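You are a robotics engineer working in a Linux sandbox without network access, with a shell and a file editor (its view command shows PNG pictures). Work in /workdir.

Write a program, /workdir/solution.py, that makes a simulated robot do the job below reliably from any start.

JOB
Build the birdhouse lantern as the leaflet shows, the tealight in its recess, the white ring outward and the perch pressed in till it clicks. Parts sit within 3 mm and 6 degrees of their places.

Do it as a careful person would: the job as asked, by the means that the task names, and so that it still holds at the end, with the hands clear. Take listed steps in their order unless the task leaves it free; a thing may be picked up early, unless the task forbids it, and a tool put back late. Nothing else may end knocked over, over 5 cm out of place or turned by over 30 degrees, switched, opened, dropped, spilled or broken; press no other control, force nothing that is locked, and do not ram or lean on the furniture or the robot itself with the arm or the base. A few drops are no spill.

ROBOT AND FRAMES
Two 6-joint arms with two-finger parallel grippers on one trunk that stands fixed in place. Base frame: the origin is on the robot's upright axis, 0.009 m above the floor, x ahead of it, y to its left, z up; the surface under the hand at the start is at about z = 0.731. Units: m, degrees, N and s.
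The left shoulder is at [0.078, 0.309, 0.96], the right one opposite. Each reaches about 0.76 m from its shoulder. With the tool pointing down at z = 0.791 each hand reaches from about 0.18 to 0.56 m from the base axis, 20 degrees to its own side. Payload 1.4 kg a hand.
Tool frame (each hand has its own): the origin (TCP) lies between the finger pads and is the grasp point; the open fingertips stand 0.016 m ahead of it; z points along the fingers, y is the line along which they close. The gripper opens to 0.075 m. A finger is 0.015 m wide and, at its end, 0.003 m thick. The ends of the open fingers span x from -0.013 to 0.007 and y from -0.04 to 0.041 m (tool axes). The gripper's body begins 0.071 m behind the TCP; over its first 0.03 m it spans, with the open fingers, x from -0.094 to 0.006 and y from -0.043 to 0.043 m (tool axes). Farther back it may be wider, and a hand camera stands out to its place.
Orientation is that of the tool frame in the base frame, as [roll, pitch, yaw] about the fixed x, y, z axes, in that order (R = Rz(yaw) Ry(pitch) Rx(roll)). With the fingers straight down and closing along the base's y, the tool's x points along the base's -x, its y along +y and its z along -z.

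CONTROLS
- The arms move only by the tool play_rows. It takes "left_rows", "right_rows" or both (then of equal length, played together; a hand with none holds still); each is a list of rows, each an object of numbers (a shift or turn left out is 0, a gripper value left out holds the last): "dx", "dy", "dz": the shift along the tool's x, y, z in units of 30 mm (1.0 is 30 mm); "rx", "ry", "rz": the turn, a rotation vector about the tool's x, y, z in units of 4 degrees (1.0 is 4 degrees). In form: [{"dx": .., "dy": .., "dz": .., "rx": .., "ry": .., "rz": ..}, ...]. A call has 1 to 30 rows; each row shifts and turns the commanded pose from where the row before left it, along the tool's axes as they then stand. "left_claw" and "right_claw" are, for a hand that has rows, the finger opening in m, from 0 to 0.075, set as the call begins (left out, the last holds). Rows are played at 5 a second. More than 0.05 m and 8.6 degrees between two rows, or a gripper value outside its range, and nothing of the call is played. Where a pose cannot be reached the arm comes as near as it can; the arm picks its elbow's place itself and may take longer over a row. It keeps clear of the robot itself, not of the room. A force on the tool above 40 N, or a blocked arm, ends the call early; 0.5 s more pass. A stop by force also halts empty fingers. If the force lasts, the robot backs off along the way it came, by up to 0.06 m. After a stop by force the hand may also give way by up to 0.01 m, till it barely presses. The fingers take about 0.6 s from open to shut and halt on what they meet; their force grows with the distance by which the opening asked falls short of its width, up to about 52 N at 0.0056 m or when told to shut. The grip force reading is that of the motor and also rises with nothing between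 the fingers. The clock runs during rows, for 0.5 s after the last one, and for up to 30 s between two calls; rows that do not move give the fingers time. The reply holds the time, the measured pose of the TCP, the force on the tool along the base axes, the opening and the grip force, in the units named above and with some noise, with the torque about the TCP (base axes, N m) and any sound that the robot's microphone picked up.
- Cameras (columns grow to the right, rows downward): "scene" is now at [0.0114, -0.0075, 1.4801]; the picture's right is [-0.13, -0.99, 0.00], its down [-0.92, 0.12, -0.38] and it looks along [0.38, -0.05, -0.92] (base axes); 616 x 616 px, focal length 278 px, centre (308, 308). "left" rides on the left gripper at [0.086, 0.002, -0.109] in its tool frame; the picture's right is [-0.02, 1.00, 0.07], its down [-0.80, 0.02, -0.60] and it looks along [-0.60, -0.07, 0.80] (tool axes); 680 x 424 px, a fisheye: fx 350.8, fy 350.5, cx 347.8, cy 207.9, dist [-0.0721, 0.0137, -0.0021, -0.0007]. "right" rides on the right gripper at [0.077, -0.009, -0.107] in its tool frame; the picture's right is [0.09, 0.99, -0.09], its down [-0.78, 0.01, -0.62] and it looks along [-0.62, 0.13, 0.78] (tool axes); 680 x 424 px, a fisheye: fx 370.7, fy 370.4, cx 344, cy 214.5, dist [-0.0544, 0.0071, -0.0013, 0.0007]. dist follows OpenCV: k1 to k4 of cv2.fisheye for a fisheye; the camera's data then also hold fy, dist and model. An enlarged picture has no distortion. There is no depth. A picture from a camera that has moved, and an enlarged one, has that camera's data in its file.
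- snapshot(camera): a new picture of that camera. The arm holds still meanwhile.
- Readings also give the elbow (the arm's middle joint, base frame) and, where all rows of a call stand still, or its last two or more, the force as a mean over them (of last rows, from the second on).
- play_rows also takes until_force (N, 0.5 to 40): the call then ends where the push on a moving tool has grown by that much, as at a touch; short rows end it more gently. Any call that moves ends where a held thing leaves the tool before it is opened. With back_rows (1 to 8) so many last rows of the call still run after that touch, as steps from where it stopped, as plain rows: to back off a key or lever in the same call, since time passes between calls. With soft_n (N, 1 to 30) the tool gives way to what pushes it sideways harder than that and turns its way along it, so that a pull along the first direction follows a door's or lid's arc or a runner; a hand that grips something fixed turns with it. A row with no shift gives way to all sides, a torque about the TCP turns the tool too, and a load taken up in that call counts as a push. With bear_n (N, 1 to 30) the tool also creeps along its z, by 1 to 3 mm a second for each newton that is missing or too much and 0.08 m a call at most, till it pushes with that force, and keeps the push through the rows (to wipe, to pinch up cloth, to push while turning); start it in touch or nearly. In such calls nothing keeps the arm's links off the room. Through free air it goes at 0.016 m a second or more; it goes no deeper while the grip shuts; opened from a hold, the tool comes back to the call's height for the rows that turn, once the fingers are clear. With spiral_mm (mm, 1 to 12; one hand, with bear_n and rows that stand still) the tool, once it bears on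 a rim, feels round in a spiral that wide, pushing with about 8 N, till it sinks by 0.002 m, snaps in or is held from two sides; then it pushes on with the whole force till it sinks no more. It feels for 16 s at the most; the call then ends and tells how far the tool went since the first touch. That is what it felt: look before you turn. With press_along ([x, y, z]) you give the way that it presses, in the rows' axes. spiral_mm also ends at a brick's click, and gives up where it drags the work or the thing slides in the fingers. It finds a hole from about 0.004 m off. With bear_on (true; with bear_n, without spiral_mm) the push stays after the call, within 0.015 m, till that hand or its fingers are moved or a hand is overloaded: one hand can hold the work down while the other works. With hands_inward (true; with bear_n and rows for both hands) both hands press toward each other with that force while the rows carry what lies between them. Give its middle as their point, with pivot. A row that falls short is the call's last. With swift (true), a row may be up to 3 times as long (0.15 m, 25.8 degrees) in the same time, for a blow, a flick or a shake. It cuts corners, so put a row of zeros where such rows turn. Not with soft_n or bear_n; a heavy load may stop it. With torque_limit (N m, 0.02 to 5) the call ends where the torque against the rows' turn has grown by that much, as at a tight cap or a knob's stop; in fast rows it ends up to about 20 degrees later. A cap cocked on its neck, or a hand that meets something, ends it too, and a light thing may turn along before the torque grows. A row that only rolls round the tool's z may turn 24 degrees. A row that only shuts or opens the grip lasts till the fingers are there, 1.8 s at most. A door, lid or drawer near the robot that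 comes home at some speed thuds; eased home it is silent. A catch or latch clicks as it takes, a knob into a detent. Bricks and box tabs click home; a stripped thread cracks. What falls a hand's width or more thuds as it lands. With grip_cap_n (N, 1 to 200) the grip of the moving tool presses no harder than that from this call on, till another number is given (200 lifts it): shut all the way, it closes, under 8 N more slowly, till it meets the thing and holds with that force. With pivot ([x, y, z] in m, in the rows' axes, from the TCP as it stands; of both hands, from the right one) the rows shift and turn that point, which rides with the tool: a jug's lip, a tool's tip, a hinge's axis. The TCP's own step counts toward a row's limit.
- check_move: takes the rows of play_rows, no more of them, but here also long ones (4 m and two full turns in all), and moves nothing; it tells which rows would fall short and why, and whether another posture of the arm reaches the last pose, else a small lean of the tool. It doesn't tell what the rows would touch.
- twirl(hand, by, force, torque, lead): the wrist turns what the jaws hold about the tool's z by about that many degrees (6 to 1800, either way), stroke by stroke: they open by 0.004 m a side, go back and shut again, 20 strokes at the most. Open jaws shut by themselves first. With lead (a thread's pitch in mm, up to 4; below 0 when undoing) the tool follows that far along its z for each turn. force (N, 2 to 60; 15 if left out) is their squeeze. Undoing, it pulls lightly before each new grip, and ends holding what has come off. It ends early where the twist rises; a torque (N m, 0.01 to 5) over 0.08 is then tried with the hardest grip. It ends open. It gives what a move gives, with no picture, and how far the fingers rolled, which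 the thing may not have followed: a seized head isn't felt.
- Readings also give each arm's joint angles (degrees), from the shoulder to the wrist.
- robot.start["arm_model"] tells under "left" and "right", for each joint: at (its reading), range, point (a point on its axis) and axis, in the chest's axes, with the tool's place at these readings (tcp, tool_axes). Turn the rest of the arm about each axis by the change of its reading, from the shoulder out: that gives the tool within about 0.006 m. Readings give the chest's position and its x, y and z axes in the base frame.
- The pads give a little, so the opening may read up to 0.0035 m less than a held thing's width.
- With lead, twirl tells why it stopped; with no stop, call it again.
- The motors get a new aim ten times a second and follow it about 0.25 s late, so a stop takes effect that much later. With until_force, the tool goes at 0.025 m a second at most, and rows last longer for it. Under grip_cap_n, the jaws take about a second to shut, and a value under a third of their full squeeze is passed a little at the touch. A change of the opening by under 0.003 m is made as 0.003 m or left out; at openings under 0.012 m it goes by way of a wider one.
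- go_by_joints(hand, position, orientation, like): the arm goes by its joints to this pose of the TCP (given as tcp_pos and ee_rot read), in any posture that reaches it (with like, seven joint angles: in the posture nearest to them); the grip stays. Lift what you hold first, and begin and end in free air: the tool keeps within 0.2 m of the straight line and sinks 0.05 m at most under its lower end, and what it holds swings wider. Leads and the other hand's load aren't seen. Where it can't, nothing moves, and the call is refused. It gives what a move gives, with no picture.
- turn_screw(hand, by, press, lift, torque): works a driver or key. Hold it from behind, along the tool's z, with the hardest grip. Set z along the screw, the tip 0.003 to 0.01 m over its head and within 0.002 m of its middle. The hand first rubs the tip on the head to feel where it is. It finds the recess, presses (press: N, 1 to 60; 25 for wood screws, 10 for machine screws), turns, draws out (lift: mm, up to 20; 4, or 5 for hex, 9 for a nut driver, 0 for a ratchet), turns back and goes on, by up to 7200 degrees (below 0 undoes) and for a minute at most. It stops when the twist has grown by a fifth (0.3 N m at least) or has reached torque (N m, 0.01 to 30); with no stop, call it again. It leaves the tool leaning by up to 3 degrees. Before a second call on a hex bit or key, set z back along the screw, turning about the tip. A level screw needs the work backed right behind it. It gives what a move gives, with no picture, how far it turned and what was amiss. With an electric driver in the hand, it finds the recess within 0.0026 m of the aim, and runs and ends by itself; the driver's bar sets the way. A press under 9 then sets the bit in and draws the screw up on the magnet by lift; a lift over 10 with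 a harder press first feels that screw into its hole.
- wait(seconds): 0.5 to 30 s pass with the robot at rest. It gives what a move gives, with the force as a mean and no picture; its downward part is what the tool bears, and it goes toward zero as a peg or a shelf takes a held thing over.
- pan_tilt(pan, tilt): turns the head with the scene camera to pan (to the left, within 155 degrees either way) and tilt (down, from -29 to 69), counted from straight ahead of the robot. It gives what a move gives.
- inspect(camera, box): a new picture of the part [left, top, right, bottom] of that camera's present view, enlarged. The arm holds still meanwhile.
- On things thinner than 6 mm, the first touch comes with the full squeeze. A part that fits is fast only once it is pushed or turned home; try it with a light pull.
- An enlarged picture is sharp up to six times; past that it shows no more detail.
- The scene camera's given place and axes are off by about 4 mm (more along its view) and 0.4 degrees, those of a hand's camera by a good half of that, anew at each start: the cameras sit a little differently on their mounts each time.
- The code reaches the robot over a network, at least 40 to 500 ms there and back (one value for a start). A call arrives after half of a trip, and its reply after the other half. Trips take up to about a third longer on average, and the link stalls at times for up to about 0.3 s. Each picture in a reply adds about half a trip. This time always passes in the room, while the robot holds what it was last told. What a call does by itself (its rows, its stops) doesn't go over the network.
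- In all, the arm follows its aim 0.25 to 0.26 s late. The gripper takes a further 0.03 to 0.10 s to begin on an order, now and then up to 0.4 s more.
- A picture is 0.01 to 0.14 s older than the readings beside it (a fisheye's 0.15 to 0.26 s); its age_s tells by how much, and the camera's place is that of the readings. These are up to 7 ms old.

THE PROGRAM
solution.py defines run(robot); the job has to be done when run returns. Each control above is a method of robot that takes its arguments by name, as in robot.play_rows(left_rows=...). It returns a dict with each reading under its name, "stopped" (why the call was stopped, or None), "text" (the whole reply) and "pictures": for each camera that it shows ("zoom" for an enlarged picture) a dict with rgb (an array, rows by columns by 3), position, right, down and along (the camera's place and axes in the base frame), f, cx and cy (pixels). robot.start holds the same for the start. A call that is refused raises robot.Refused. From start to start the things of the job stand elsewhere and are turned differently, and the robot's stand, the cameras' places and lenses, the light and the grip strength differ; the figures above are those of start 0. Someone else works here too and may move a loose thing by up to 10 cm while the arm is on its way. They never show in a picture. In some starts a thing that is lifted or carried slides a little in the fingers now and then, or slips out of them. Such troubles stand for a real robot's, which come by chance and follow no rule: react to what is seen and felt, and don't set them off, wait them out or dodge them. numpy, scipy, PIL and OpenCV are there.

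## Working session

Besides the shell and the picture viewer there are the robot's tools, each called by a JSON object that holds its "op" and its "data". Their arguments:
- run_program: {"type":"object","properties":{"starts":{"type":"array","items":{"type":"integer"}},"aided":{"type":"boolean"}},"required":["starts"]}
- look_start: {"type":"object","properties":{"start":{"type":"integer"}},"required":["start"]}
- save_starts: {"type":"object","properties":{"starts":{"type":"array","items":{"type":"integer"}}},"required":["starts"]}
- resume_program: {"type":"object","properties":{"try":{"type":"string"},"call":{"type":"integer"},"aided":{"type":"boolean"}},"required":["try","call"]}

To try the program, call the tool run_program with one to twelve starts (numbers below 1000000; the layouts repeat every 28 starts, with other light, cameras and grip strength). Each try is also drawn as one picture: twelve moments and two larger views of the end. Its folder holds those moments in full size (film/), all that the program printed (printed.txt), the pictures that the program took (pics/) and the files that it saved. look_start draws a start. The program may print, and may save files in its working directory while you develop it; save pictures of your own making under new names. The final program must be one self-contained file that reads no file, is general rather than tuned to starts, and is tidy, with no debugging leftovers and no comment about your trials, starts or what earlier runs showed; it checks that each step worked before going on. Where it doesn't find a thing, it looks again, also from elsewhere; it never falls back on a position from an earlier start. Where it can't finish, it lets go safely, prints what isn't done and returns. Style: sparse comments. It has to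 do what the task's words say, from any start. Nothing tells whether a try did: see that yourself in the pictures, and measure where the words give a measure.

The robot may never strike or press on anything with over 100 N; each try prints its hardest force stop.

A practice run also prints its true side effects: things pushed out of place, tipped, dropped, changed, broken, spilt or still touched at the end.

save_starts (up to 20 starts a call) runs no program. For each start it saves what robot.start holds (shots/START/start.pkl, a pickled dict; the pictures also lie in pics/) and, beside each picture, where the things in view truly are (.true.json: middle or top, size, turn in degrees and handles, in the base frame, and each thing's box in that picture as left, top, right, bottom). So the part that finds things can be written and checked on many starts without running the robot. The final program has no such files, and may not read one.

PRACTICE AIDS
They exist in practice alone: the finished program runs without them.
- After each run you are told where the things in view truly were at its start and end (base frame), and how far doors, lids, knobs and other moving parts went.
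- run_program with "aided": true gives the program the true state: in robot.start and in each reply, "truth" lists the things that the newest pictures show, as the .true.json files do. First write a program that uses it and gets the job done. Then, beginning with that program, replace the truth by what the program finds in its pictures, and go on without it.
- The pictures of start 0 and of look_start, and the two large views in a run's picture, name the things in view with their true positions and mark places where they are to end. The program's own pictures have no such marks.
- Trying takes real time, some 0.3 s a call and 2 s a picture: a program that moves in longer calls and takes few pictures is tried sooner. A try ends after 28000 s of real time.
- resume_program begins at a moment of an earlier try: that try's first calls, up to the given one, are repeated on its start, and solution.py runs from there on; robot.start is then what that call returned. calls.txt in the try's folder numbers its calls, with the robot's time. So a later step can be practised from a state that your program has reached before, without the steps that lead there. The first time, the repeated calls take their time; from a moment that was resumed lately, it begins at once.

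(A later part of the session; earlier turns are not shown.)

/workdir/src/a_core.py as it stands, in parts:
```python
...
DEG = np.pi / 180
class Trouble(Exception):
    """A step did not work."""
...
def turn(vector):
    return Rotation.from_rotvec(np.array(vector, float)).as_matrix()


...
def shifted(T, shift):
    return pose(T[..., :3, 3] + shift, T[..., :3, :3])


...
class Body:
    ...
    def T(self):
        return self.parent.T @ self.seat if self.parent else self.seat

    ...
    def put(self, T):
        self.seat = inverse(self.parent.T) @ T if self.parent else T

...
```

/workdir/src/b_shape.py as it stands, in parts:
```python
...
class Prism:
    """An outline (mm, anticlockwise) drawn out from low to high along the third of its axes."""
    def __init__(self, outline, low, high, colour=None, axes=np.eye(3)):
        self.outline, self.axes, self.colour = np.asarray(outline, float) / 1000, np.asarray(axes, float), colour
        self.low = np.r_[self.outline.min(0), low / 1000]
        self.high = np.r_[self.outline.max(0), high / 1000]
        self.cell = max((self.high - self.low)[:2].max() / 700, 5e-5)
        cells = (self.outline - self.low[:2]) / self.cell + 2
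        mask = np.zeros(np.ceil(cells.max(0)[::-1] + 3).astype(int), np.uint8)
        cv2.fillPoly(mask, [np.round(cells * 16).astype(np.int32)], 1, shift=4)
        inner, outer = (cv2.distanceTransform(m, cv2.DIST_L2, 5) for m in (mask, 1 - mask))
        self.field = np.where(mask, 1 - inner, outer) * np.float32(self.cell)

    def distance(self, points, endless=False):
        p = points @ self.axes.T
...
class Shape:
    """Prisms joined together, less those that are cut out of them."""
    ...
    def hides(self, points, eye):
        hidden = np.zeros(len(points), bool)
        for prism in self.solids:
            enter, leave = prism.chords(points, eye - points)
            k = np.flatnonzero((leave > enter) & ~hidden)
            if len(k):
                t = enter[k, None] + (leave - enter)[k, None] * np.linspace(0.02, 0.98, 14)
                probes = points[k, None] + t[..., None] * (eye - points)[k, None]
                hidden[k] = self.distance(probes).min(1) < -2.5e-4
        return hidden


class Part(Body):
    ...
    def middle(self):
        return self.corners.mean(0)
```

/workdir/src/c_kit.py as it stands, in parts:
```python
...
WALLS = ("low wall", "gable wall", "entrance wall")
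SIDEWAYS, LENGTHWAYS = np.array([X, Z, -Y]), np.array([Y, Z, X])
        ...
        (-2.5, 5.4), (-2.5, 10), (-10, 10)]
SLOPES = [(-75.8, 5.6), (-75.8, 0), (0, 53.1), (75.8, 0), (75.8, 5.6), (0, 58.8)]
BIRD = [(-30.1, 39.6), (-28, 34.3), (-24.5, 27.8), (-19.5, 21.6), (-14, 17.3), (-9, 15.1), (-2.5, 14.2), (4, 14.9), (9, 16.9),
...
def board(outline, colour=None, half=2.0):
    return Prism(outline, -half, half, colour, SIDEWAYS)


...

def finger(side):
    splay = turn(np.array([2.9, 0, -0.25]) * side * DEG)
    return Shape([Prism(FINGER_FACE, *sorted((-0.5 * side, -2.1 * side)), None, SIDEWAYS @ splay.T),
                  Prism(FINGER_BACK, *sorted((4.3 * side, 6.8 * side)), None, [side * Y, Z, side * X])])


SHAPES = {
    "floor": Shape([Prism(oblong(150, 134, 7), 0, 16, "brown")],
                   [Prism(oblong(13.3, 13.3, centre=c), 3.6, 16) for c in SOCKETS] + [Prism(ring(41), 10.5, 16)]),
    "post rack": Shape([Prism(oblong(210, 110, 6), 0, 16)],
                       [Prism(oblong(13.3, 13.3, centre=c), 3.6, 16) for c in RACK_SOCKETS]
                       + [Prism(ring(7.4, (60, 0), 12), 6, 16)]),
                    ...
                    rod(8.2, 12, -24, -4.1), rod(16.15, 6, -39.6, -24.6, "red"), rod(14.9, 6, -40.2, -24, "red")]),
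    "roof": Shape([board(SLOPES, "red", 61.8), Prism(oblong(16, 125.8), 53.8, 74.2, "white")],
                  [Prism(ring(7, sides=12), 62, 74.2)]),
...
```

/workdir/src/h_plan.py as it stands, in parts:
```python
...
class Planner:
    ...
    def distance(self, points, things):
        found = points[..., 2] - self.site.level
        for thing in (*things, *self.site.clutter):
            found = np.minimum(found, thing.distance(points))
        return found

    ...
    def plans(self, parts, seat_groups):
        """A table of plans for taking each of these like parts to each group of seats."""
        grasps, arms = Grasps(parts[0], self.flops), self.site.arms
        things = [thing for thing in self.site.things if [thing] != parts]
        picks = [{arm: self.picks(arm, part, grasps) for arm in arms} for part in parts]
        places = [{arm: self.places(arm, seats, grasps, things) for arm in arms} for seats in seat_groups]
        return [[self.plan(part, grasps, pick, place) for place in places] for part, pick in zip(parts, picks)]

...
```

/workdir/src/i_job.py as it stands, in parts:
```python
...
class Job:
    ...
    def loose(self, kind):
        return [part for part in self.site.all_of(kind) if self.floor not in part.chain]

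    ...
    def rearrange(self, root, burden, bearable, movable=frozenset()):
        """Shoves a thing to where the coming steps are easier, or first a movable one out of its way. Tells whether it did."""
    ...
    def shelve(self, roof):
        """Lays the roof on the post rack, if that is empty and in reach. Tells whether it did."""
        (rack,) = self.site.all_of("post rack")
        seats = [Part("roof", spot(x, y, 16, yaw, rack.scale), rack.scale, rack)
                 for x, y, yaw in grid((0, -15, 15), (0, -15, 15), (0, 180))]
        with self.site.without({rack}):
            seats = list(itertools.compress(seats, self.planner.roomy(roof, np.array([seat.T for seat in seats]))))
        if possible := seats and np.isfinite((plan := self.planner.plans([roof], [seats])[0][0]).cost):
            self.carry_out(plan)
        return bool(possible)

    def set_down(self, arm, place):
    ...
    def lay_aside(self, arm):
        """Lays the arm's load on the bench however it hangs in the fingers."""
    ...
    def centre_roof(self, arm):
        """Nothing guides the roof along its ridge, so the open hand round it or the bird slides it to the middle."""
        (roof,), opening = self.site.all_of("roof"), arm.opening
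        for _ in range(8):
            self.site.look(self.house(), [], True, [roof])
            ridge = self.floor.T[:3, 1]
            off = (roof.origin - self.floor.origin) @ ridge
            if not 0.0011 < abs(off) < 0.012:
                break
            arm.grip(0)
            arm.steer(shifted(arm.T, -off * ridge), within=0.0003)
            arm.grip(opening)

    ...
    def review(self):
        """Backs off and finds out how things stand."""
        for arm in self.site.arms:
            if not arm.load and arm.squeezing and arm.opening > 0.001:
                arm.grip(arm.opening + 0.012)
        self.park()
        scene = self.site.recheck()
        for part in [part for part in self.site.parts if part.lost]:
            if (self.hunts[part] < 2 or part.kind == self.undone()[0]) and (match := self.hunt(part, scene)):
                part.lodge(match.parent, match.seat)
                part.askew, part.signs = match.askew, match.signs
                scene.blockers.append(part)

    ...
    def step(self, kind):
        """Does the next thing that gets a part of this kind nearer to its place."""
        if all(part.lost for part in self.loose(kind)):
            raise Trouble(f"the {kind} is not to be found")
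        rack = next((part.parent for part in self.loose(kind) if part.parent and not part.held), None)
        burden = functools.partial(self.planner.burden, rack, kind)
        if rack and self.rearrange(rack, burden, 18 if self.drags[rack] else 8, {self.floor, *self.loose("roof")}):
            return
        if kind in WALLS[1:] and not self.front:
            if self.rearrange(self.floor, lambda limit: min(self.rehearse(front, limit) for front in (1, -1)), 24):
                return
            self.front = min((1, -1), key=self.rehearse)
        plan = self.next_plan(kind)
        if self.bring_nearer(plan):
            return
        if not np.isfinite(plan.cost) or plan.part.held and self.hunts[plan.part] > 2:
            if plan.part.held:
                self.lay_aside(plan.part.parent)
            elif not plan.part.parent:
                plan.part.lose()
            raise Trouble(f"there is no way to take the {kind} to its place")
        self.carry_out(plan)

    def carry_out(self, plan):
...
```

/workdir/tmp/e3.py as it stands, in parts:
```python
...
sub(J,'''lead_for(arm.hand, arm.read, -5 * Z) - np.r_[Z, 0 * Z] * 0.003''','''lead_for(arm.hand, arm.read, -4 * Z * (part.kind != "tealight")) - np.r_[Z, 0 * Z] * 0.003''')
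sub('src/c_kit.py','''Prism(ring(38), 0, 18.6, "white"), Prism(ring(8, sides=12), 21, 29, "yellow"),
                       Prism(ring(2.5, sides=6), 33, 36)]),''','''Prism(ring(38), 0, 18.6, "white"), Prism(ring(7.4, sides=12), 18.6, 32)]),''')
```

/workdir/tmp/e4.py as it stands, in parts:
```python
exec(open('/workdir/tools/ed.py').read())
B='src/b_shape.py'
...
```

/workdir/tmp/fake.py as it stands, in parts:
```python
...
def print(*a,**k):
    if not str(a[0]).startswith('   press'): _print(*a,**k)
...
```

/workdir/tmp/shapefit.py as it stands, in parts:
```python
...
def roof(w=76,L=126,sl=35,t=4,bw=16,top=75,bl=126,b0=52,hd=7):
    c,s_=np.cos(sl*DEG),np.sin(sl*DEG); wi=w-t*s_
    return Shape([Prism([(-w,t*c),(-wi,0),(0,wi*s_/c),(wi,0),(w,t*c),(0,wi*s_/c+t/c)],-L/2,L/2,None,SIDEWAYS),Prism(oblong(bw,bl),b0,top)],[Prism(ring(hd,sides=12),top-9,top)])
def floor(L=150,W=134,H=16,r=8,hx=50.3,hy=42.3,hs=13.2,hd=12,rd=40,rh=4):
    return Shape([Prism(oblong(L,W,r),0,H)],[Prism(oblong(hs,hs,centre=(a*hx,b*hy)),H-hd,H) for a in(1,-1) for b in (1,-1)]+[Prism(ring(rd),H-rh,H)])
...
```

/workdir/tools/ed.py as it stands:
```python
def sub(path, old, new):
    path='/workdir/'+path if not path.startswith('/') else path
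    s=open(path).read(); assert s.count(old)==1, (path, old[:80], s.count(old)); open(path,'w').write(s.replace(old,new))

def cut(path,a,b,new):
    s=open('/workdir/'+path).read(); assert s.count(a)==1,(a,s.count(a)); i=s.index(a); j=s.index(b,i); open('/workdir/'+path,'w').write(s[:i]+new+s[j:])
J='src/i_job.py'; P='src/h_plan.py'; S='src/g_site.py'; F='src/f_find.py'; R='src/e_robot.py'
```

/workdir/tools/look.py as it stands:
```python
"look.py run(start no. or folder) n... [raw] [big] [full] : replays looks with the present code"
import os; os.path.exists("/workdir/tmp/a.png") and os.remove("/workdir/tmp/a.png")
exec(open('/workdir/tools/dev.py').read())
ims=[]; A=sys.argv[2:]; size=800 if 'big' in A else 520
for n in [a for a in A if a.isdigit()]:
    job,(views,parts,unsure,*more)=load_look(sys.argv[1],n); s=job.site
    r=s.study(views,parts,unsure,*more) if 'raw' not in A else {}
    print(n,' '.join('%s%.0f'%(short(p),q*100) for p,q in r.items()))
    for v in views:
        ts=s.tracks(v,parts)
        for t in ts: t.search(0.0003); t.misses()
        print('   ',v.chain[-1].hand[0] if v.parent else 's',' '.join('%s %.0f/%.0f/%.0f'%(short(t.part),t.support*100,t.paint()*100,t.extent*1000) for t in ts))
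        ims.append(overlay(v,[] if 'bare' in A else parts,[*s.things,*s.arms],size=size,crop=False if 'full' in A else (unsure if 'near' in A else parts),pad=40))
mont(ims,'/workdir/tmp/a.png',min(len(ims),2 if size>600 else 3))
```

View /workdir/tmp/a.png

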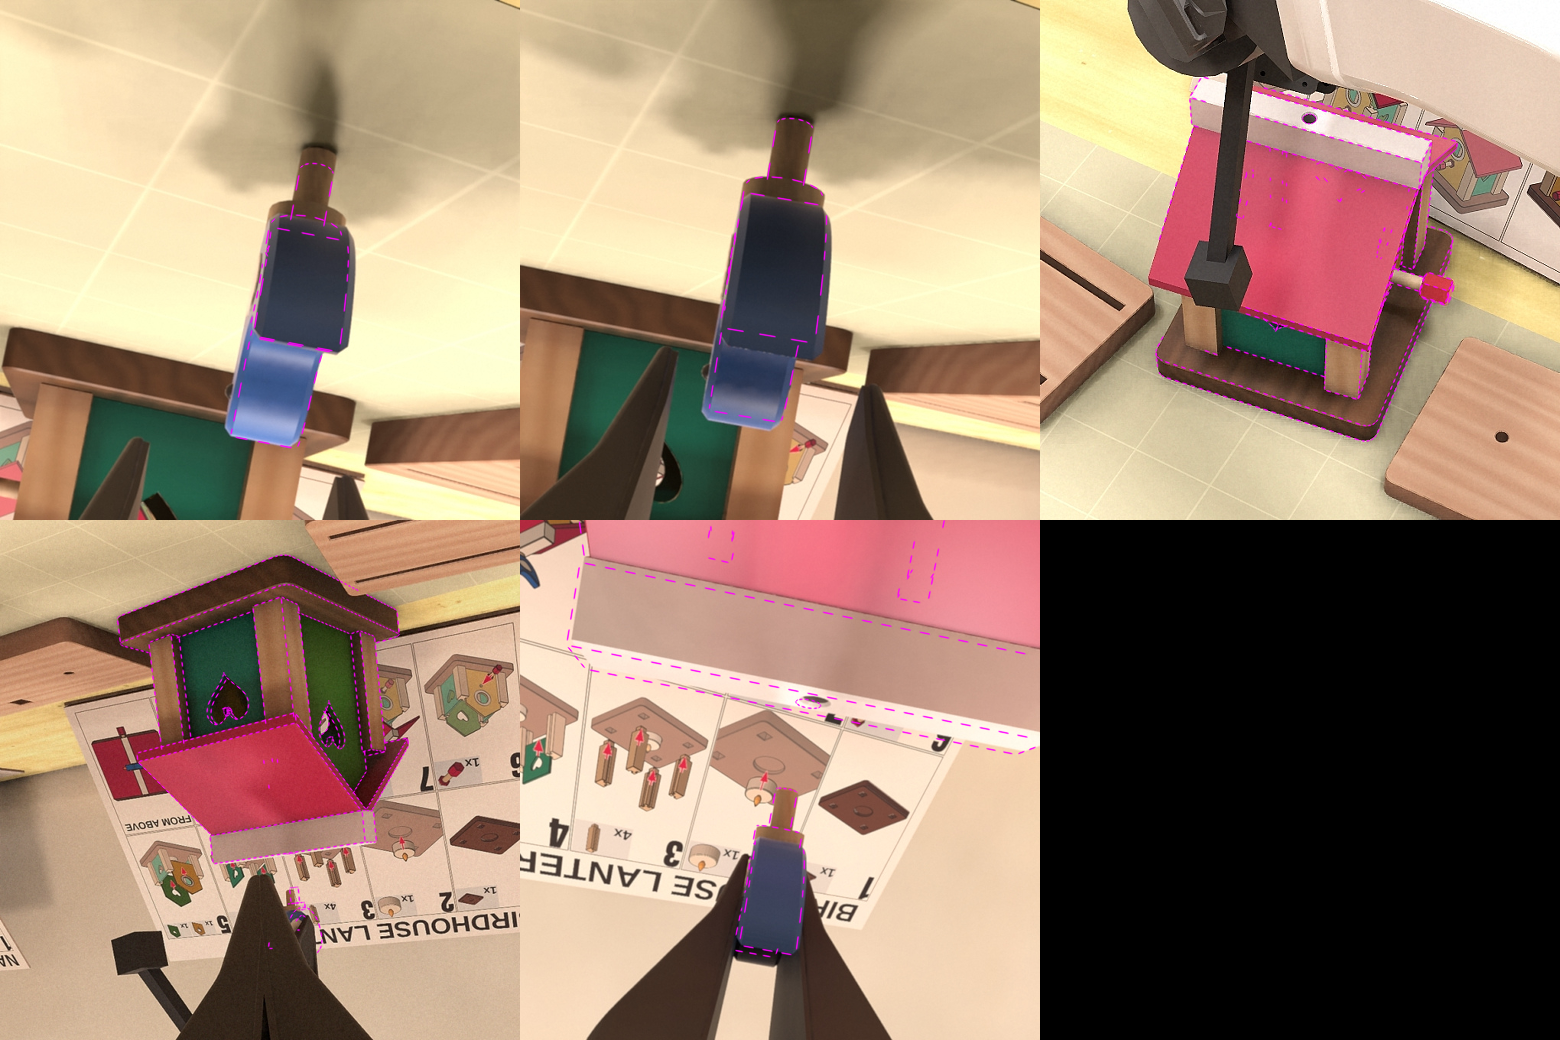

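```bash
cd /workdir && python - <<'E'
exec(open('/workdir/tools/ed.py').read())
K='src/c_kit.py'
sub(J,'''        if possible := seats and np.isfinite((plan := self.planner.plans([roof], [seats])[0][0]).cost):
            self.carry_out(plan)
        return bool(possible)
''','''        if self.loose("post") or not seats or not np.isfinite((plan := self.planner.plans([roof], [seats])[0][0]).cost):
            return False
        self.carry_out(plan)
        return True
''')
sub(J,'''        if rack and self.rearrange(rack, burden, 18 if self.drags[rack] else 8, {self.floor, *self.loose("roof")}):
            return
''','''        movable = {self.floor, *self.loose("roof")} if kind in WALLS else set()
        if rack and self.rearrange(rack, burden, 18 if self.drags[rack] else 8, movable):
            return
''')
sub(J,'''        if all(part.lost for part in self.loose(kind)):
            raise Trouble(f"the {kind} is not to be found")
''','''        for arm in self.site.arms:
            if arm.load and arm.load.kind != kind and not (arm.load.kind == "roof" and self.shelve(arm.load)):
                self.lay_aside(arm)
                raise Trouble(f"the {kind} has to go in first")
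        if all(part.lost for part in self.loose(kind)):
            raise Trouble(f"the {kind} is not to be found")
''')
sub(J,'''        """Nothing guides the roof along its ridge, so the open hand round it or the bird slides it to the middle."""
''','''        """Nothing guides the roof along its ridge, so the open hand round it or the bird slides it to the middle.

        The scene camera tells the roof's direction well, and the height at which it rests gives its distance.
        """
''')
sub(J,'''            ridge = self.floor.T[:3, 1]
            off =''','''            ridge, sight = self.floor.T[:3, 1], roof.middle - self.site.head.origin
            roof.put(shifted(roof.T, sight * (roof.home[2, 3] - roof.seat[2, 3]) / sight[2]))
            off =''')
sub(K,'''SLOPES = [(-75.8, 5.6), (-75.8, 0), (0, 53.1), (75.8, 0), (75.8, 5.6), (0, 58.8)]''','''SLOPE = [(0, 53.1), (75.8, 0), (75.8, 5.6), (0, 58.8)]''')
sub(K,'''def finger(side):''','''def slope(yaw):
    tilt = turn(Z * 35 * DEG)
    return Prism(SLOPE @ tilt[:2, :2].T, -61.8, 61.8, "red", tilt @ SIDEWAYS @ turn(Z * yaw * DEG))


def finger(side):''')
sub(K,'''Shape([board(SLOPES, "red", 61.8), Prism(''','''Shape([slope(0), slope(180), Prism(''')
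E
grep -n "solids" src/*.py; python - <<'E'
exec(open('/workdir/tools/dev.py').read())
s=SHAPES['roof']; print(s.low,s.high,len(s.edges),len(s.points),len(s.bulk))
E
```

```text
src/b_shape.py:3:# ---------------------------------------------------------------- solids
src/b_shape.py:67:    def __init__(self, solids, cuts=()):
src/b_shape.py:68:        self.solids, self.cuts = solids, cuts
src/b_shape.py:69:        groups = [p.edges() for p in solids] + [p.edges(hollow=True) for p in cuts]
src/b_shape.py:70:        colours = np.repeat([str(p.colour) for p in (*solids, *cuts)], [len(g) for g in groups])
src/b_shape.py:86:        d = np.min([p.distance(points) for p in self.solids], 0)
src/b_shape.py:87:        return np.max([d] + [-p.distance(points, p.low[2] == self.solids[0].low[2]) for p in self.cuts], 0)
src/b_shape.py:91:        for prism in self.solids:
src/f_find.py:215:            painted = [solid for solid in part.shape.solids if solid.colour == colour][-1]
[-0.0758 -0.0629 -0.    ] [0.0758 0.0629 0.0742] 474 227 402
```

```bash
cd /workdir && cp old/src_v10/c_kit.py src/c_kit.py && python - <<'E'
exec(open('/workdir/tools/ed.py').read())
B='src/b_shape.py'
sub(B,'''        self.field = np.where(mask, 1 - inner, outer) * np.float32(self.cell)
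''','''        self.field = np.where(mask, 1 - inner, outer) * np.float32(self.cell)
        self.slender = mask.mean() < 0.2
''')
sub(B,'''np.linspace(0.02, 0.98, 14)''','''np.linspace(0.02, 0.98, 42 if prism.slender else 14)''')
E
python tools/look.py 065_start270 130 132 133 near; grep -n -A16 "L107 " runs/065_start267/log.txt | cut -c1-230; grep -n -B3 -A22 "L62 " runs/065_start295/log.txt | cut -c1-200
```

```text
130 flo92 gab72 ent46 low82 low82 pos87 pos96 pos94 pos92 roo92 per91 bir*60
    s flo 93/99/508 ent 95/29/27 low 87/99/91 pos 80/100/28 pos 97/100/111 pos 96/100/144 roo 99/89/908 per 94/100/165 bir* 31/100/3
    l flo 82/94/432 gab 83/82/194 ent 93/100/9 low 77/91/194 low 100/100/22 pos 91/100/237 pos 98/100/220 pos 94/100/284 roo 97/92/837 per 62/100/32 bir* 88/0/72
    r roo 97/78/400 bir* 93/47/153
132 flo92 gab81 ent46 low81 pos87 pos98 pos95 pos92 roo93 per89 bir*57
    s flo 93/100/508 ent 95/29/27 low 90/92/91 pos 85/100/32 pos 97/100/111 pos 99/100/144 roo 98/88/845 per 92/100/166 bir* 67/0/55
    l flo 82/90/412 gab 90/87/196 ent 99/100/11 low 76/100/190 low 100/100/17 pos 88/100/243 pos 100/100/221 pos 94/100/289 roo 98/92/836 per 86/100/38 bir* 85/15/189
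    r roo 90/78/437 bir* 90/42/153
133 flo95 gab75 ent46 low78 pos88 pos97 pos95 pos89 roo92 per89 bir*58
    s flo 96/100/521 ent 97/40/40 low 87/92/91 pos 96/100/82 pos 99/100/111 pos 98/100/144 roo 98/89/914 per 91/100/166 bir* 70/0/74
    l flo 82/90/415 gab 85/85/194 ent 89/100/11 low 77/100/190 low 100/100/17 pos 89/100/243 pos 99/100/221 pos 92/100/289 roo 97/92/836 per 83/100/38 bir* 81/26/194
    r roo 100/75/436 bir* 91/43/153
192: L107 c610 lr flo86 gab6 ent95 low84 low68 pos95 pos95 pos95 per88 tea62 roo*93 roo*[-0.0 0.1 -0.5 | -0.0 0.0 -0.0]
193-   miss [0.7, -0.3, -11.8] [0.5, -0.3, -11.9] [0.1, 0.0, 0.2] [-2, 0, -1]
194- L108 c612 s flo93 ent97 pos80 pos96 roo93 per90 tea67 roo[-0.6 1.7 3.5 | 0.2 -0.0 -0.4]
195-  grip c613 16.4 mm 58.1 N
196- L109 c618 s flo89 ent97 pos82 pos94 roo94 per91 tea72 roo[0.3 -0.2 0.9 | 0.1 0.0 0.5]
197-  grip c619 16.4 mm 58.2 N
198- L110 c624 s flo91 ent97 pos81 pos95 roo95 per89 tea65 roo[0.3 -2.6 -0.2 | -0.2 -0.1 0.1]
199-ROOF off -1.0
200- L111 c627 lr flo80 ent91 low83 low68 pos96 pos95 pos89 roo94 per88 tea63 roo[1.5 -2.3 -4.1 | -0.4 0.4 0.1]
201- L112 c630 slr flo87 ent97 low81 low64 pos95 pos95 pos94 roo94 per90 tea69 roo[1.2 -3.5 -0.1 | -0.2 0.3 0.1]
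202-Setback: the roof did not stay in its place
203-HUNT c639 roof / 10 12 96 None [515. -77. 882.] lean 0 askew 1s
204-PLAN c639 t1772 cpu398 roof 2.1 left [[0.0, 0.0, 73.0]] pitch 60 60 skew 0/0 slide 0.002 [0. 0.] 
205- L113 c645 sl roo90 roo[1.9 -0.6 -3.7 | -0.3 0.0 -0.1]
206- L114 c647 l roo77
207-  grip c649 16.4 mm 58.7 N
208- L115 c652 l roo*91 roo*[5.1 0.5 -2.7 | 0.3 2.3 0.5]
112-   miss [4.9, 3.4, -0.4] [4.8, 1.5, 2.0] [0.7, -1.8, -1.5] [0, 3, 4]
113- L61 c340 slr flo96 pos94 pos97 pos95 pos92 tea78 low*97 low*[-2.6 0.1 1.5 | 0.0 -1.0 0.2]
114-   miss [1.6, 3.3, 4.5] [1.6, 4.7, 5.6] [0.5, -0.9, 1.2] [2, 3, 0]
115: L62 c349 lr flo96 pos83 pos98 pos94 pos94 tea72 low*97 low*[2.4 0.1 -1.4 | -0.1 0.9 -0.2]
116-   miss [-1.2, -0.1, -5.1] [-1.2, 0.1, -6.1] [-0.2, 0.9, 0.4] [0, 0, 1]
117- L63 c358 lr flo89 pos97 pos39 pos90 pos97 tea78 low*28 low*[0.0 0.0 0.0 | 0.0 0.0 0.0]
118-Setback: the low wall is not to be seen in the hand
119-PLAN c368 t858 cpu170 low wall 2.1 right [[-1.0, 0.0, 68.0]] pitch 22 49 skew 0/0 slide 0 [-53.   0.] 
120- L64 c373 slr flo96 pos94 pos93 pos96 pos87 tea76 low*95 l[3.0 1.0 -0.1 | 0.0 -0.2 0.9] r[0.1 -1.7 0.2 | -0.4 -0.0 0.1] low*[-0.7 -0.2 0.9 | 0.2 0.5 0.2]
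121-   miss [-3.0, -3.0, 24.3] [-3.0, -2.7, 22.9] [-0.5, 1.1, 0.3] [-1, -3, 0]
122- L65 c379 slr flo96 pos94 pos97 pos95 pos91 tea72 low*93 r[0.6 -1.7 -0.4 | -0.1 0.0 -0.2] low*[0.1 0.2 0.4 | -0.0 -0.1 -0.1]
123-   miss [2.2, -0.0, 3.6] [2.2, -0.1, 3.9] [0.1, -0.2, -0.1] [0, -1, -2]
124- L66 c388 lr flo92 pos42 pos98 pos93 pos94 tea65 low*94 low*[0.1 -0.4 -0.7 | 0.0 0.3 0.0]
125-   miss [0.5, 0.4, -2.8] [0.5, 0.3, -2.3] [0.3, -0.2, 0.2] [0, 1, 4]
126- L67 c391 lr flo77 pos40 pos94 pos92 pos94 tea61 low*95 l[2.5 0.9 0.1 | 0.5 -0.8 -0.6] flo[1.5 0.9 0.0 | -0.0 0.0 -0.4] low*[0.3 0.2 -0.9 | -0.1 0.2 -0.1]
127-   miss [1.7, 0.8, -3.6] [1.6, 0.5, -1.8] [0.9, -1.0, 0.6] [0, 0, 7]
128- L68 c398 slr flo93 pos94 pos96 pos95 pos92 tea79 low*96 flo[-2.0 -1.4 -0.0 | -0.0 -0.0 0.6] low*[-0.1 0.1 0.9 | 0.1 0.2 0.1]
129-   miss [2.5, 4.6, 2.8] [2.4, 3.4, 2.0] [-0.1, 0.6, -1.0] [1, 3, 0]
130- L69 c407 lr flo95 pos44 pos96 pos95 pos95 tea65 low*97 low*[0.4 -0.3 -0.0 | -0.0 -0.1 -0.0]
131-   miss [0.1, 0.5, -4.9] [0.1, 0.1, -4.7] [-0.1, -0.1, -0.2] [1, 0, 2]
132- L70 c416 lr flo90 pos96 pos96 pos92 pos97 tea80 low*34 low*[0.0 0.0 0.0 | 0.0 0.0 0.0]
133-Setback: the low wall is not to be seen in the hand
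134-PLAN c426 t993 cpu177 low wall 3.6 right [[-2.0, 0.0, 68.0]] pitch 22 50 skew 0/0 slide 0.01 [-53.   0.] 
135- L71 c431 slr flo96 pos94 pos96 pos96 pos90 tea76 low*96 low*[-0.6 0.0 0.5 | 0.0 -0.0 -0.0]
136-   miss [-0.3, -2.3, 24.9] [-0.3, -1.7, 24.4] [-0.2, 0.4, 0.5] [-1, -2, 0]
137- L72 c437 slr flo96 pos95 pos97 pos95 pos92 tea73 low*96 r[0.3 -1.3 -0.6 | -0.1 0.1 -0.1] low*[0.0 0.2 0.1 | 0.0 0.1 0.1]
```

View /workdir/tmp/a.png

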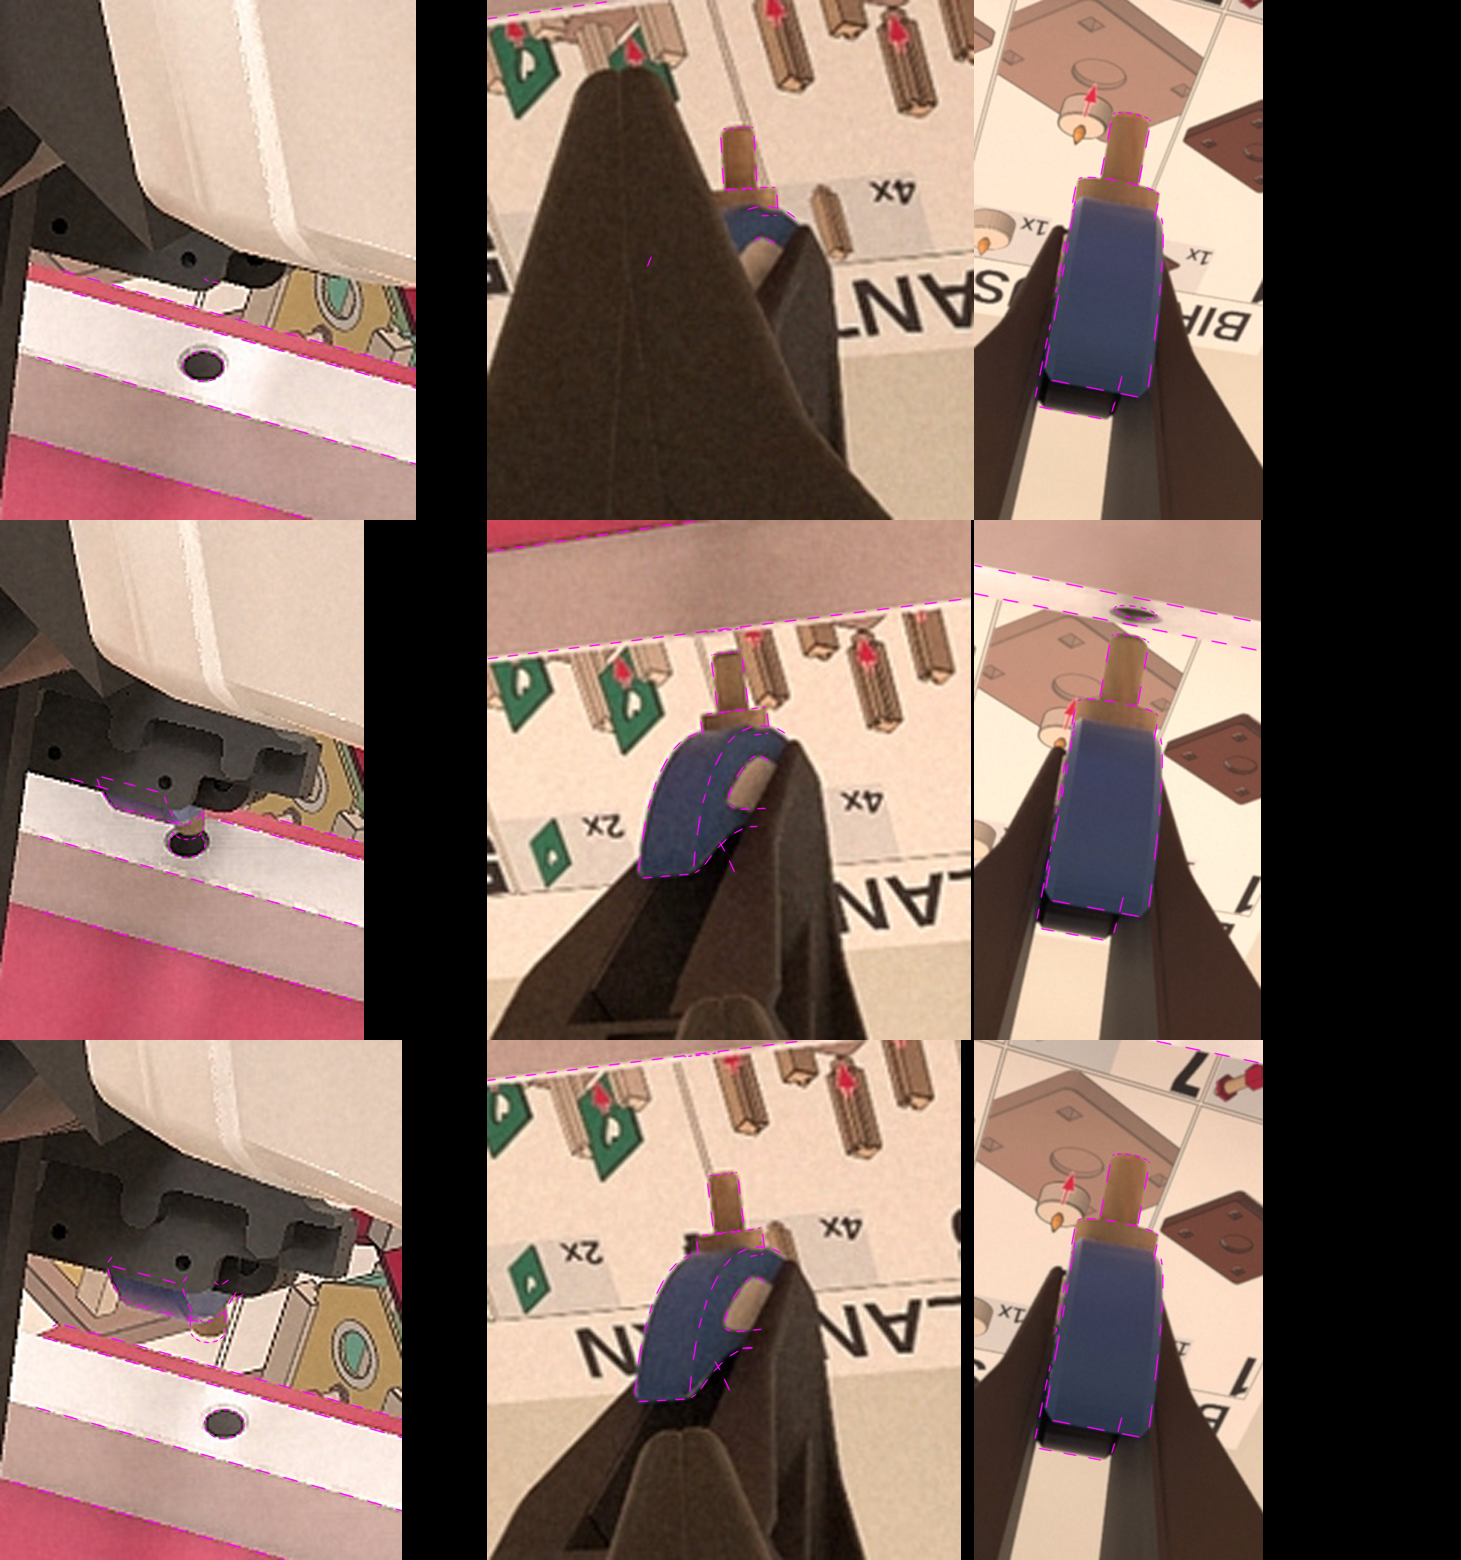

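```bash
cd /workdir && ls && wc -l src/*.py && cat tools/build.sh && cat tools/fake.sh && cat tools/brief.sh
```

```text
__pycache__
exp
old
pics
runs
shots
solution.py
src
start0
tmp
tools
   272 src/a_core.py
   165 src/b_shape.py
    75 src/c_kit.py
   207 src/d_fit.py
   214 src/e_robot.py
   373 src/f_find.py
   236 src/g_site.py
   601 src/h_plan.py
   636 src/i_job.py
  2779 total
#!/bin/bash
# usage: build.sh files...  -> solution.py
cd /workdir; cat "$@" > solution.py; python3 -m py_compile solution.py && wc -l solution.py
#!/bin/bash
cd /workdir; python3 tmp/fake.py $(seq 0 13) "$@" > tmp/o1 2>&1 & python3 tmp/fake.py $(seq 14 27) "$@" > tmp/o2 2>&1; wait; cat tmp/o1 tmp/o2
sed -E 's/ [tplegrb]( [tplegrb])* / /g; s/ sl[12]\)/)/g; s/ [a-z]{2}:[lr]>*[12]\.[0-9]\([^)]*\)//g'
```

```bash
cd /workdir && cat src/a_core.py
```

```text
"""Builds the birdhouse lantern: tealight, posts, walls, perch, roof and bird."""
import collections
import contextlib
import copy
import dataclasses
import functools
import itertools

import cv2
import numpy as np
from numpy.lib.stride_tricks import sliding_window_view
from scipy.linalg import block_diag
from scipy.spatial import Delaunay, KDTree
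from scipy.spatial.transform import Rotation

HANDS = ("left", "right")
SIDE = {"left": 1.0, "right": -1.0}
X, Y, Z = np.eye(3)
DEG = np.pi / 180


class Trouble(Exception):
    """A step did not work."""


class Surprise(Trouble):
    """Things are not as planned, but it is known how they are."""


# ---------------------------------------------------------------- poses

def unit(v):
    v = np.asarray(v, float)
    return v / np.maximum(norm(v), 1e-12)[..., None]


def turn(vector):
    return Rotation.from_rotvec(np.array(vector, float)).as_matrix()


def turn_vector(R):
    return Rotation.from_matrix(np.array(R)).as_rotvec()


def pose(p=(0, 0, 0), R=np.eye(3)):
    p, R = np.asarray(p, float), np.asarray(R, float)
    T = np.zeros(np.broadcast_shapes(p.shape[:-1], R.shape[:-2]) + (4, 4))
    T[..., :3, :3], T[..., :3, 3], T[..., 3, 3] = R, p, 1
    return T


def upright(p, yaw):
    return pose(p, turn(Z * yaw))


def inverse(T):
    R = np.swapaxes(T[..., :3, :3], -1, -2)
    return pose(-(R @ T[..., :3, 3:])[..., 0], R)


def apply(T, points):
    points = np.asarray(points, float)
    if points.ndim == 1:
        return T[..., :3, :3] @ points + T[..., :3, 3]
    return points @ np.swapaxes(T[..., :3, :3], -1, -2) + T[..., None, :3, 3]


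def shifted(T, shift):
    return pose(T[..., :3, 3] + shift, T[..., :3, :3])


def nudged(T, step):
    """T shifted by step[:3] and turned about its own origin by step[3:], in base axes."""
    return pose(T[..., :3, 3] + step[..., :3], turn(step[..., 3:]) @ T[..., :3, :3])


def gap(A, B):
    """The step that takes A to B."""
    R = B[..., :3, :3] @ np.swapaxes(A[..., :3, :3], -1, -2)
    return np.concatenate([B[..., :3, 3] - A[..., :3, 3], turn_vector(R)], -1)


def yaw_of(T):
    return np.arctan2(T[1, 0], T[0, 0])


def lean_of(T):
    return np.arccos(np.clip(T[..., 2, 2], -1, 1))


def wrap(angle, period=2 * np.pi):
    return (angle + period / 2) % period - period / 2


def norm(v):
    return np.sqrt(np.einsum("...i,...i", v, v))


def grid(*axes):
    return np.stack(np.meshgrid(*axes, indexing="ij"), -1).reshape(-1, len(axes))


class Body:
    """Something with a pose. It may ride on another body."""

    def __init__(self, seat, parent=None):
        self.seat, self.parent = seat, parent

    @property
    def T(self):
        return self.parent.T @ self.seat if self.parent else self.seat

    @property
    def origin(self):
        return self.T[:3, 3]

    @property
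    def chain(self):
        return [self] + (self.parent.chain if self.parent else [])

    def put(self, T):
        self.seat = inverse(self.parent.T) @ T if self.parent else T

    def ride(self, parent):
        T, self.parent = self.T, parent
        self.put(T)

    def doubt(self, sigmas, frame=None):
        """The covariance of a step of this body, from spreads (mm, degrees) along a frame's axes."""
        frame = self.T if frame is None else frame
        M = np.kron(np.eye(2), frame[:3, :3])
        M[:3, 3:] = np.cross(frame[:3, :3].T, self.origin - frame[:3, 3]).T
        M = M * np.maximum(sigmas, 0.003) * np.repeat([0.001, DEG], 3)
        return M @ M.T


# ---------------------------------------------------------------- arm kinematics

DOWN = np.diag([-1.0, 1.0, -1.0])
UPPER_ARM, FOREARM, FOREARM_BEND = 0.264, np.hypot(0.245, 0.06), np.arctan2(0.245, 0.06)
SHOULDER_OUT, WRIST_LINK = 0.02, 0.074
WRIST_TO_TCP = np.array([0.044, 0, 0.1663])
JOINT_LOW = np.array([-100, -88, -88, -178, -88, -118]) * DEG
JOINT_HIGH = np.array([100, 118, 85, -2, 88, 118]) * DEG
JOINT_STIFFNESS = np.array([280, 280, 200, 12, 12, 10])


def arm_base(hand):
    return np.array([0.06, 0.3 * SIDE[hand], 0.96])


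def joints_of(hand, T):
    """Joint angles for tool poses T, and how far the elbow is from stretching out (m)."""
    R = T[..., :3, :3]
    w = T[..., :3, 3] - R @ WRIST_TO_TCP - arm_base(hand)
    swing = np.arctan2(w[..., 1], w[..., 0])
    c, s = np.cos(swing)[..., None], np.sin(swing)[..., None]
    M = R @ DOWN
    out, across = c * M[..., 0, :] + s * M[..., 1, :], c * M[..., 1, :] - s * M[..., 0, :]
    pitch = np.arctan2(out[..., 2], M[..., 2, 2])
    side = -np.arcsin(np.clip(across[..., 2], -1, 1))
    roll = np.arctan2(across[..., 0], across[..., 1])
    r = np.hypot(w[..., 0], w[..., 1]) + WRIST_LINK * np.sin(pitch) - SHOULDER_OUT
    h = w[..., 2] + WRIST_LINK * np.cos(pitch)
    d = np.hypot(r, h)
    bend = np.arccos(np.clip((d * d - UPPER_ARM ** 2 - FOREARM ** 2) / (2 * UPPER_ARM * FOREARM), -1, 1))
    lift = np.arctan2(r, h) - np.arctan2(FOREARM * np.sin(bend), UPPER_ARM + FOREARM * np.cos(bend))
    elbow = bend - FOREARM_BEND
    q = np.stack([swing, lift, elbow, wrap(pitch - lift - elbow), side, roll], -1)
    return q, UPPER_ARM + FOREARM - d


def arm_points(hand, q):
    """Shoulder, elbow and both wrist joints for joint angles q."""
    out = np.stack([np.cos(q[..., 0]), np.sin(q[..., 0]), 0 * q[..., 0]], -1)
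    points = [arm_base(hand) + SHOULDER_OUT * out]
    angles = (q[..., 1], q[..., 1] + q[..., 2] + FOREARM_BEND, q[..., 1:4].sum(-1) + np.pi)
    for length, a in zip((UPPER_ARM, FOREARM, WRIST_LINK), angles):
        points.append(points[-1] + length * (np.sin(a)[..., None] * out + np.cos(a)[..., None] * Z))
    return np.stack(points, -2)


def tool_at(hand, q):
    angles = np.stack([q[..., 0], q[..., 1:4].sum(-1), q[..., 4]], -1)
    R = Rotation.from_euler("ZYX", angles).as_matrix() @ turn(q[..., 5:] * Z) @ DOWN
    return pose(arm_points(hand, q)[..., 3, :] + R @ WRIST_TO_TCP, R)


def joint_axes(hand, T):
    """A point on each joint's axis and that axis, with the tool at T."""
    q = joints_of(hand, T)[0]
    shoulder, elbow, wrist, knuckle = arm_points(hand, q)
    across = turn(Z * q[0]) @ Y
    side = turn(Z * q[0]) @ turn(Y * q[1:4].sum()) @ X
    return (np.array([arm_base(hand), shoulder, elbow, wrist, knuckle, knuckle]),
            np.array([Z, across, across, across, side, -T[:3, 2]]))


def joint_moves(hand, T):
    """The step of the tool at T for a turn of each joint."""
    points, axes = joint_axes(hand, T)
    return np.c_[np.cross(axes, T[:3, 3] - points), axes]


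def lead_for(hand, T, force):
    """The step by which the command has to lead the tool at T for it to push with that force."""
    moves = joint_moves(hand, T)
    return (moves[:, :3] @ force / JOINT_STIFFNESS) @ moves


def joint_room(hand, T):
    """How far the poses T are inside the arm's range, as an angle; below 0 where out of reach."""
    q, slack = joints_of(hand, T)
    room = np.minimum(q - JOINT_LOW, JOINT_HIGH - q).min(-1)
    return np.minimum(room, (slack - 0.002) * 8)


# ---------------------------------------------------------------- cameras

OPPONENT = np.array([[0.33, 0.34, 0.33], [0.9, -0.9, 0], [0.45, 0.45, -0.9]], np.float32).T


class View(Body):
    """A picture with its lens and the pose of its camera."""

    def __init__(self, rgb, seat, f, centre, dist=None, parent=None):
        super().__init__(seat, parent)
        self.rgb, self.f, self.centre, self.dist = rgb, np.ones(2) * f, np.asarray(centre, float), dist
        self.size = np.array(rgb.shape[1::-1])
        self.colours = cv2.GaussianBlur(rgb.astype(np.float32), (0, 0), 0.6) @ OPPONENT

    @classmethod
    def of(cls, picture):
        axes = np.column_stack([picture["right"], picture["down"], picture["along"]])
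        return cls(np.ascontiguousarray(picture["rgb"], np.uint8), pose(picture["position"], turn(turn_vector(axes))),
                   (picture["f"], picture.get("fy", picture["f"])), (picture["cx"] - 0.5, picture["cy"] - 0.5),
                   picture["dist"] if picture.get("model") == "fisheye" else None)

    def shrunk(self, factor):
        rgb = cv2.resize(self.rgb, None, fx=factor, fy=factor, interpolation=cv2.INTER_AREA)
        return View(rgb, np.eye(4), self.f * factor, (self.centre + 0.5) * factor - 0.5, self.dist, self)

    def project(self, points):
        local = apply(inverse(self.T), points)
        flat = local[..., :2] / np.maximum(local[..., 2:], 1e-4)
        if self.dist is not None:
            r = np.maximum(norm(flat), 1e-9)
            a = np.arctan(r)
            flat = flat * (a * np.polyval([*self.dist[::-1], 1], a * a) / r)[..., None]
        return flat * self.f + self.centre

    def rays(self, uv):
        flat = (np.asarray(uv, float) - self.centre) / self.f
        if self.dist is not None:
            a = r = np.maximum(norm(flat), 1e-9)
            for _ in range(8):
                a = r / np.polyval([*self.dist[::-1], 1], a * a)
            flat = flat * (np.tan(np.minimum(a, 1.5)) / r)[..., None]
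        return unit(np.concatenate([flat, np.ones_like(flat[..., :1])], -1)) @ self.T[:3, :3].T

    def on_level(self, uv, z):
        rays = self.rays(uv)
        return self.origin + rays * ((z - self.origin[2]) / rays[..., 2])[..., None]

    def sees(self, points, margin=0):
        uv = self.project(points)
        ahead = unit(points - self.origin) @ self.T[:3, 2] > 0.55
        return np.all((uv >= margin) & (uv <= self.size - 1 - margin), -1) & ahead

    def density(self, point):
        """Pixels to the metre at that point."""
        return self.f[0] / norm(point - self.origin)
```

```bash
cd /workdir && (python3 tmp/fake.py 6 15 18 all > tmp/o1 2>&1 & python3 tmp/fake.py 21 24 all > tmp/o2 2>&1; wait; cat tmp/o1 tmp/o2 | bash tools/brief.sh)
```

```text
6 te:r0.1(0,0) SHOVE(post by pos l2.4: -17 10 9) po:l0.2(40,40) po:l3.8(50,50) po:l5.0(50,50 sk5/0) po:r7.2(70,70 sk5/0) lo:r0.1(30,30) lo:r>5.3(-40,40 sl10) en:r0.0(20,20) ga:r0.1(30,30) pe:r_4.5(0,0) ro:l0.3(40,40) bi:l>6.3(30,80) 61s
15 te:r0.3(20,20) po:r0.0(10,10) po:r0.0(20,20) po:r0.1(30,30) po:r0.2(50,50) SHOVE(wall by ent r5.4: -78 45 -10) lo:l0.3(50,50) ga:l>10.8(50,40 sk-10/6) SHOVE(wall by ent r4.1: 0 -20 -10) en:r3.4(60,60) pe:l4.1(40,40) ro:r0.3(40,40) 233s
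18 te:r0.2(20,20) po:r0.0(10,10) po:r0.1(30,30) po:r0.1(30,30) po:r0.2(50,50) ro:l0.8(50,50) SHOVE(wall by gab r8.9: -78 45 -45) lo:l>7.4(50,40 sl20) SHOVE(wall by gab r3.2: 0 0 -21) ga:r3.5(60,60 sk5/0) pe:r4.4(40,40) tightl-3 ro:r0.3(40,40) 231s
21 te:r0.3(20,20) SHOVE(post by pos l5.9: -35 20 0) po:l0.2(50,50) po:l0.7(40,40) po:l4.5(60,60) po:l>>10.3(60,50) lo:r0.1(30,30) lo:r>5.4(-40,40 sl10) en:r0.1(30,30) ga:r0.1(40,40) pe:r_5.1(-10,-10) pe:l3.0(40,40) ro:l0.4(40,40) bi:l>5.6(-20,80) 59s
24 te:r0.6(30,30) SHOVE(post by pos l2.1: -20 35 -9) po:l0.1(30,30) po:l0.1(30,30) po:l>>7.7(50,40) po:l>>8.7(40,40) lo:r0.1(20,20) lo:r0.1(20,20) en:r0.6(-10,-10) ga:r3.9(60,60) pe:r_5.0(20,20) pe:r3.1(40,40) ro:l_3.1(10,10) ro:r0.6(30,30) bi:r>7.6(20,90) 71s
```

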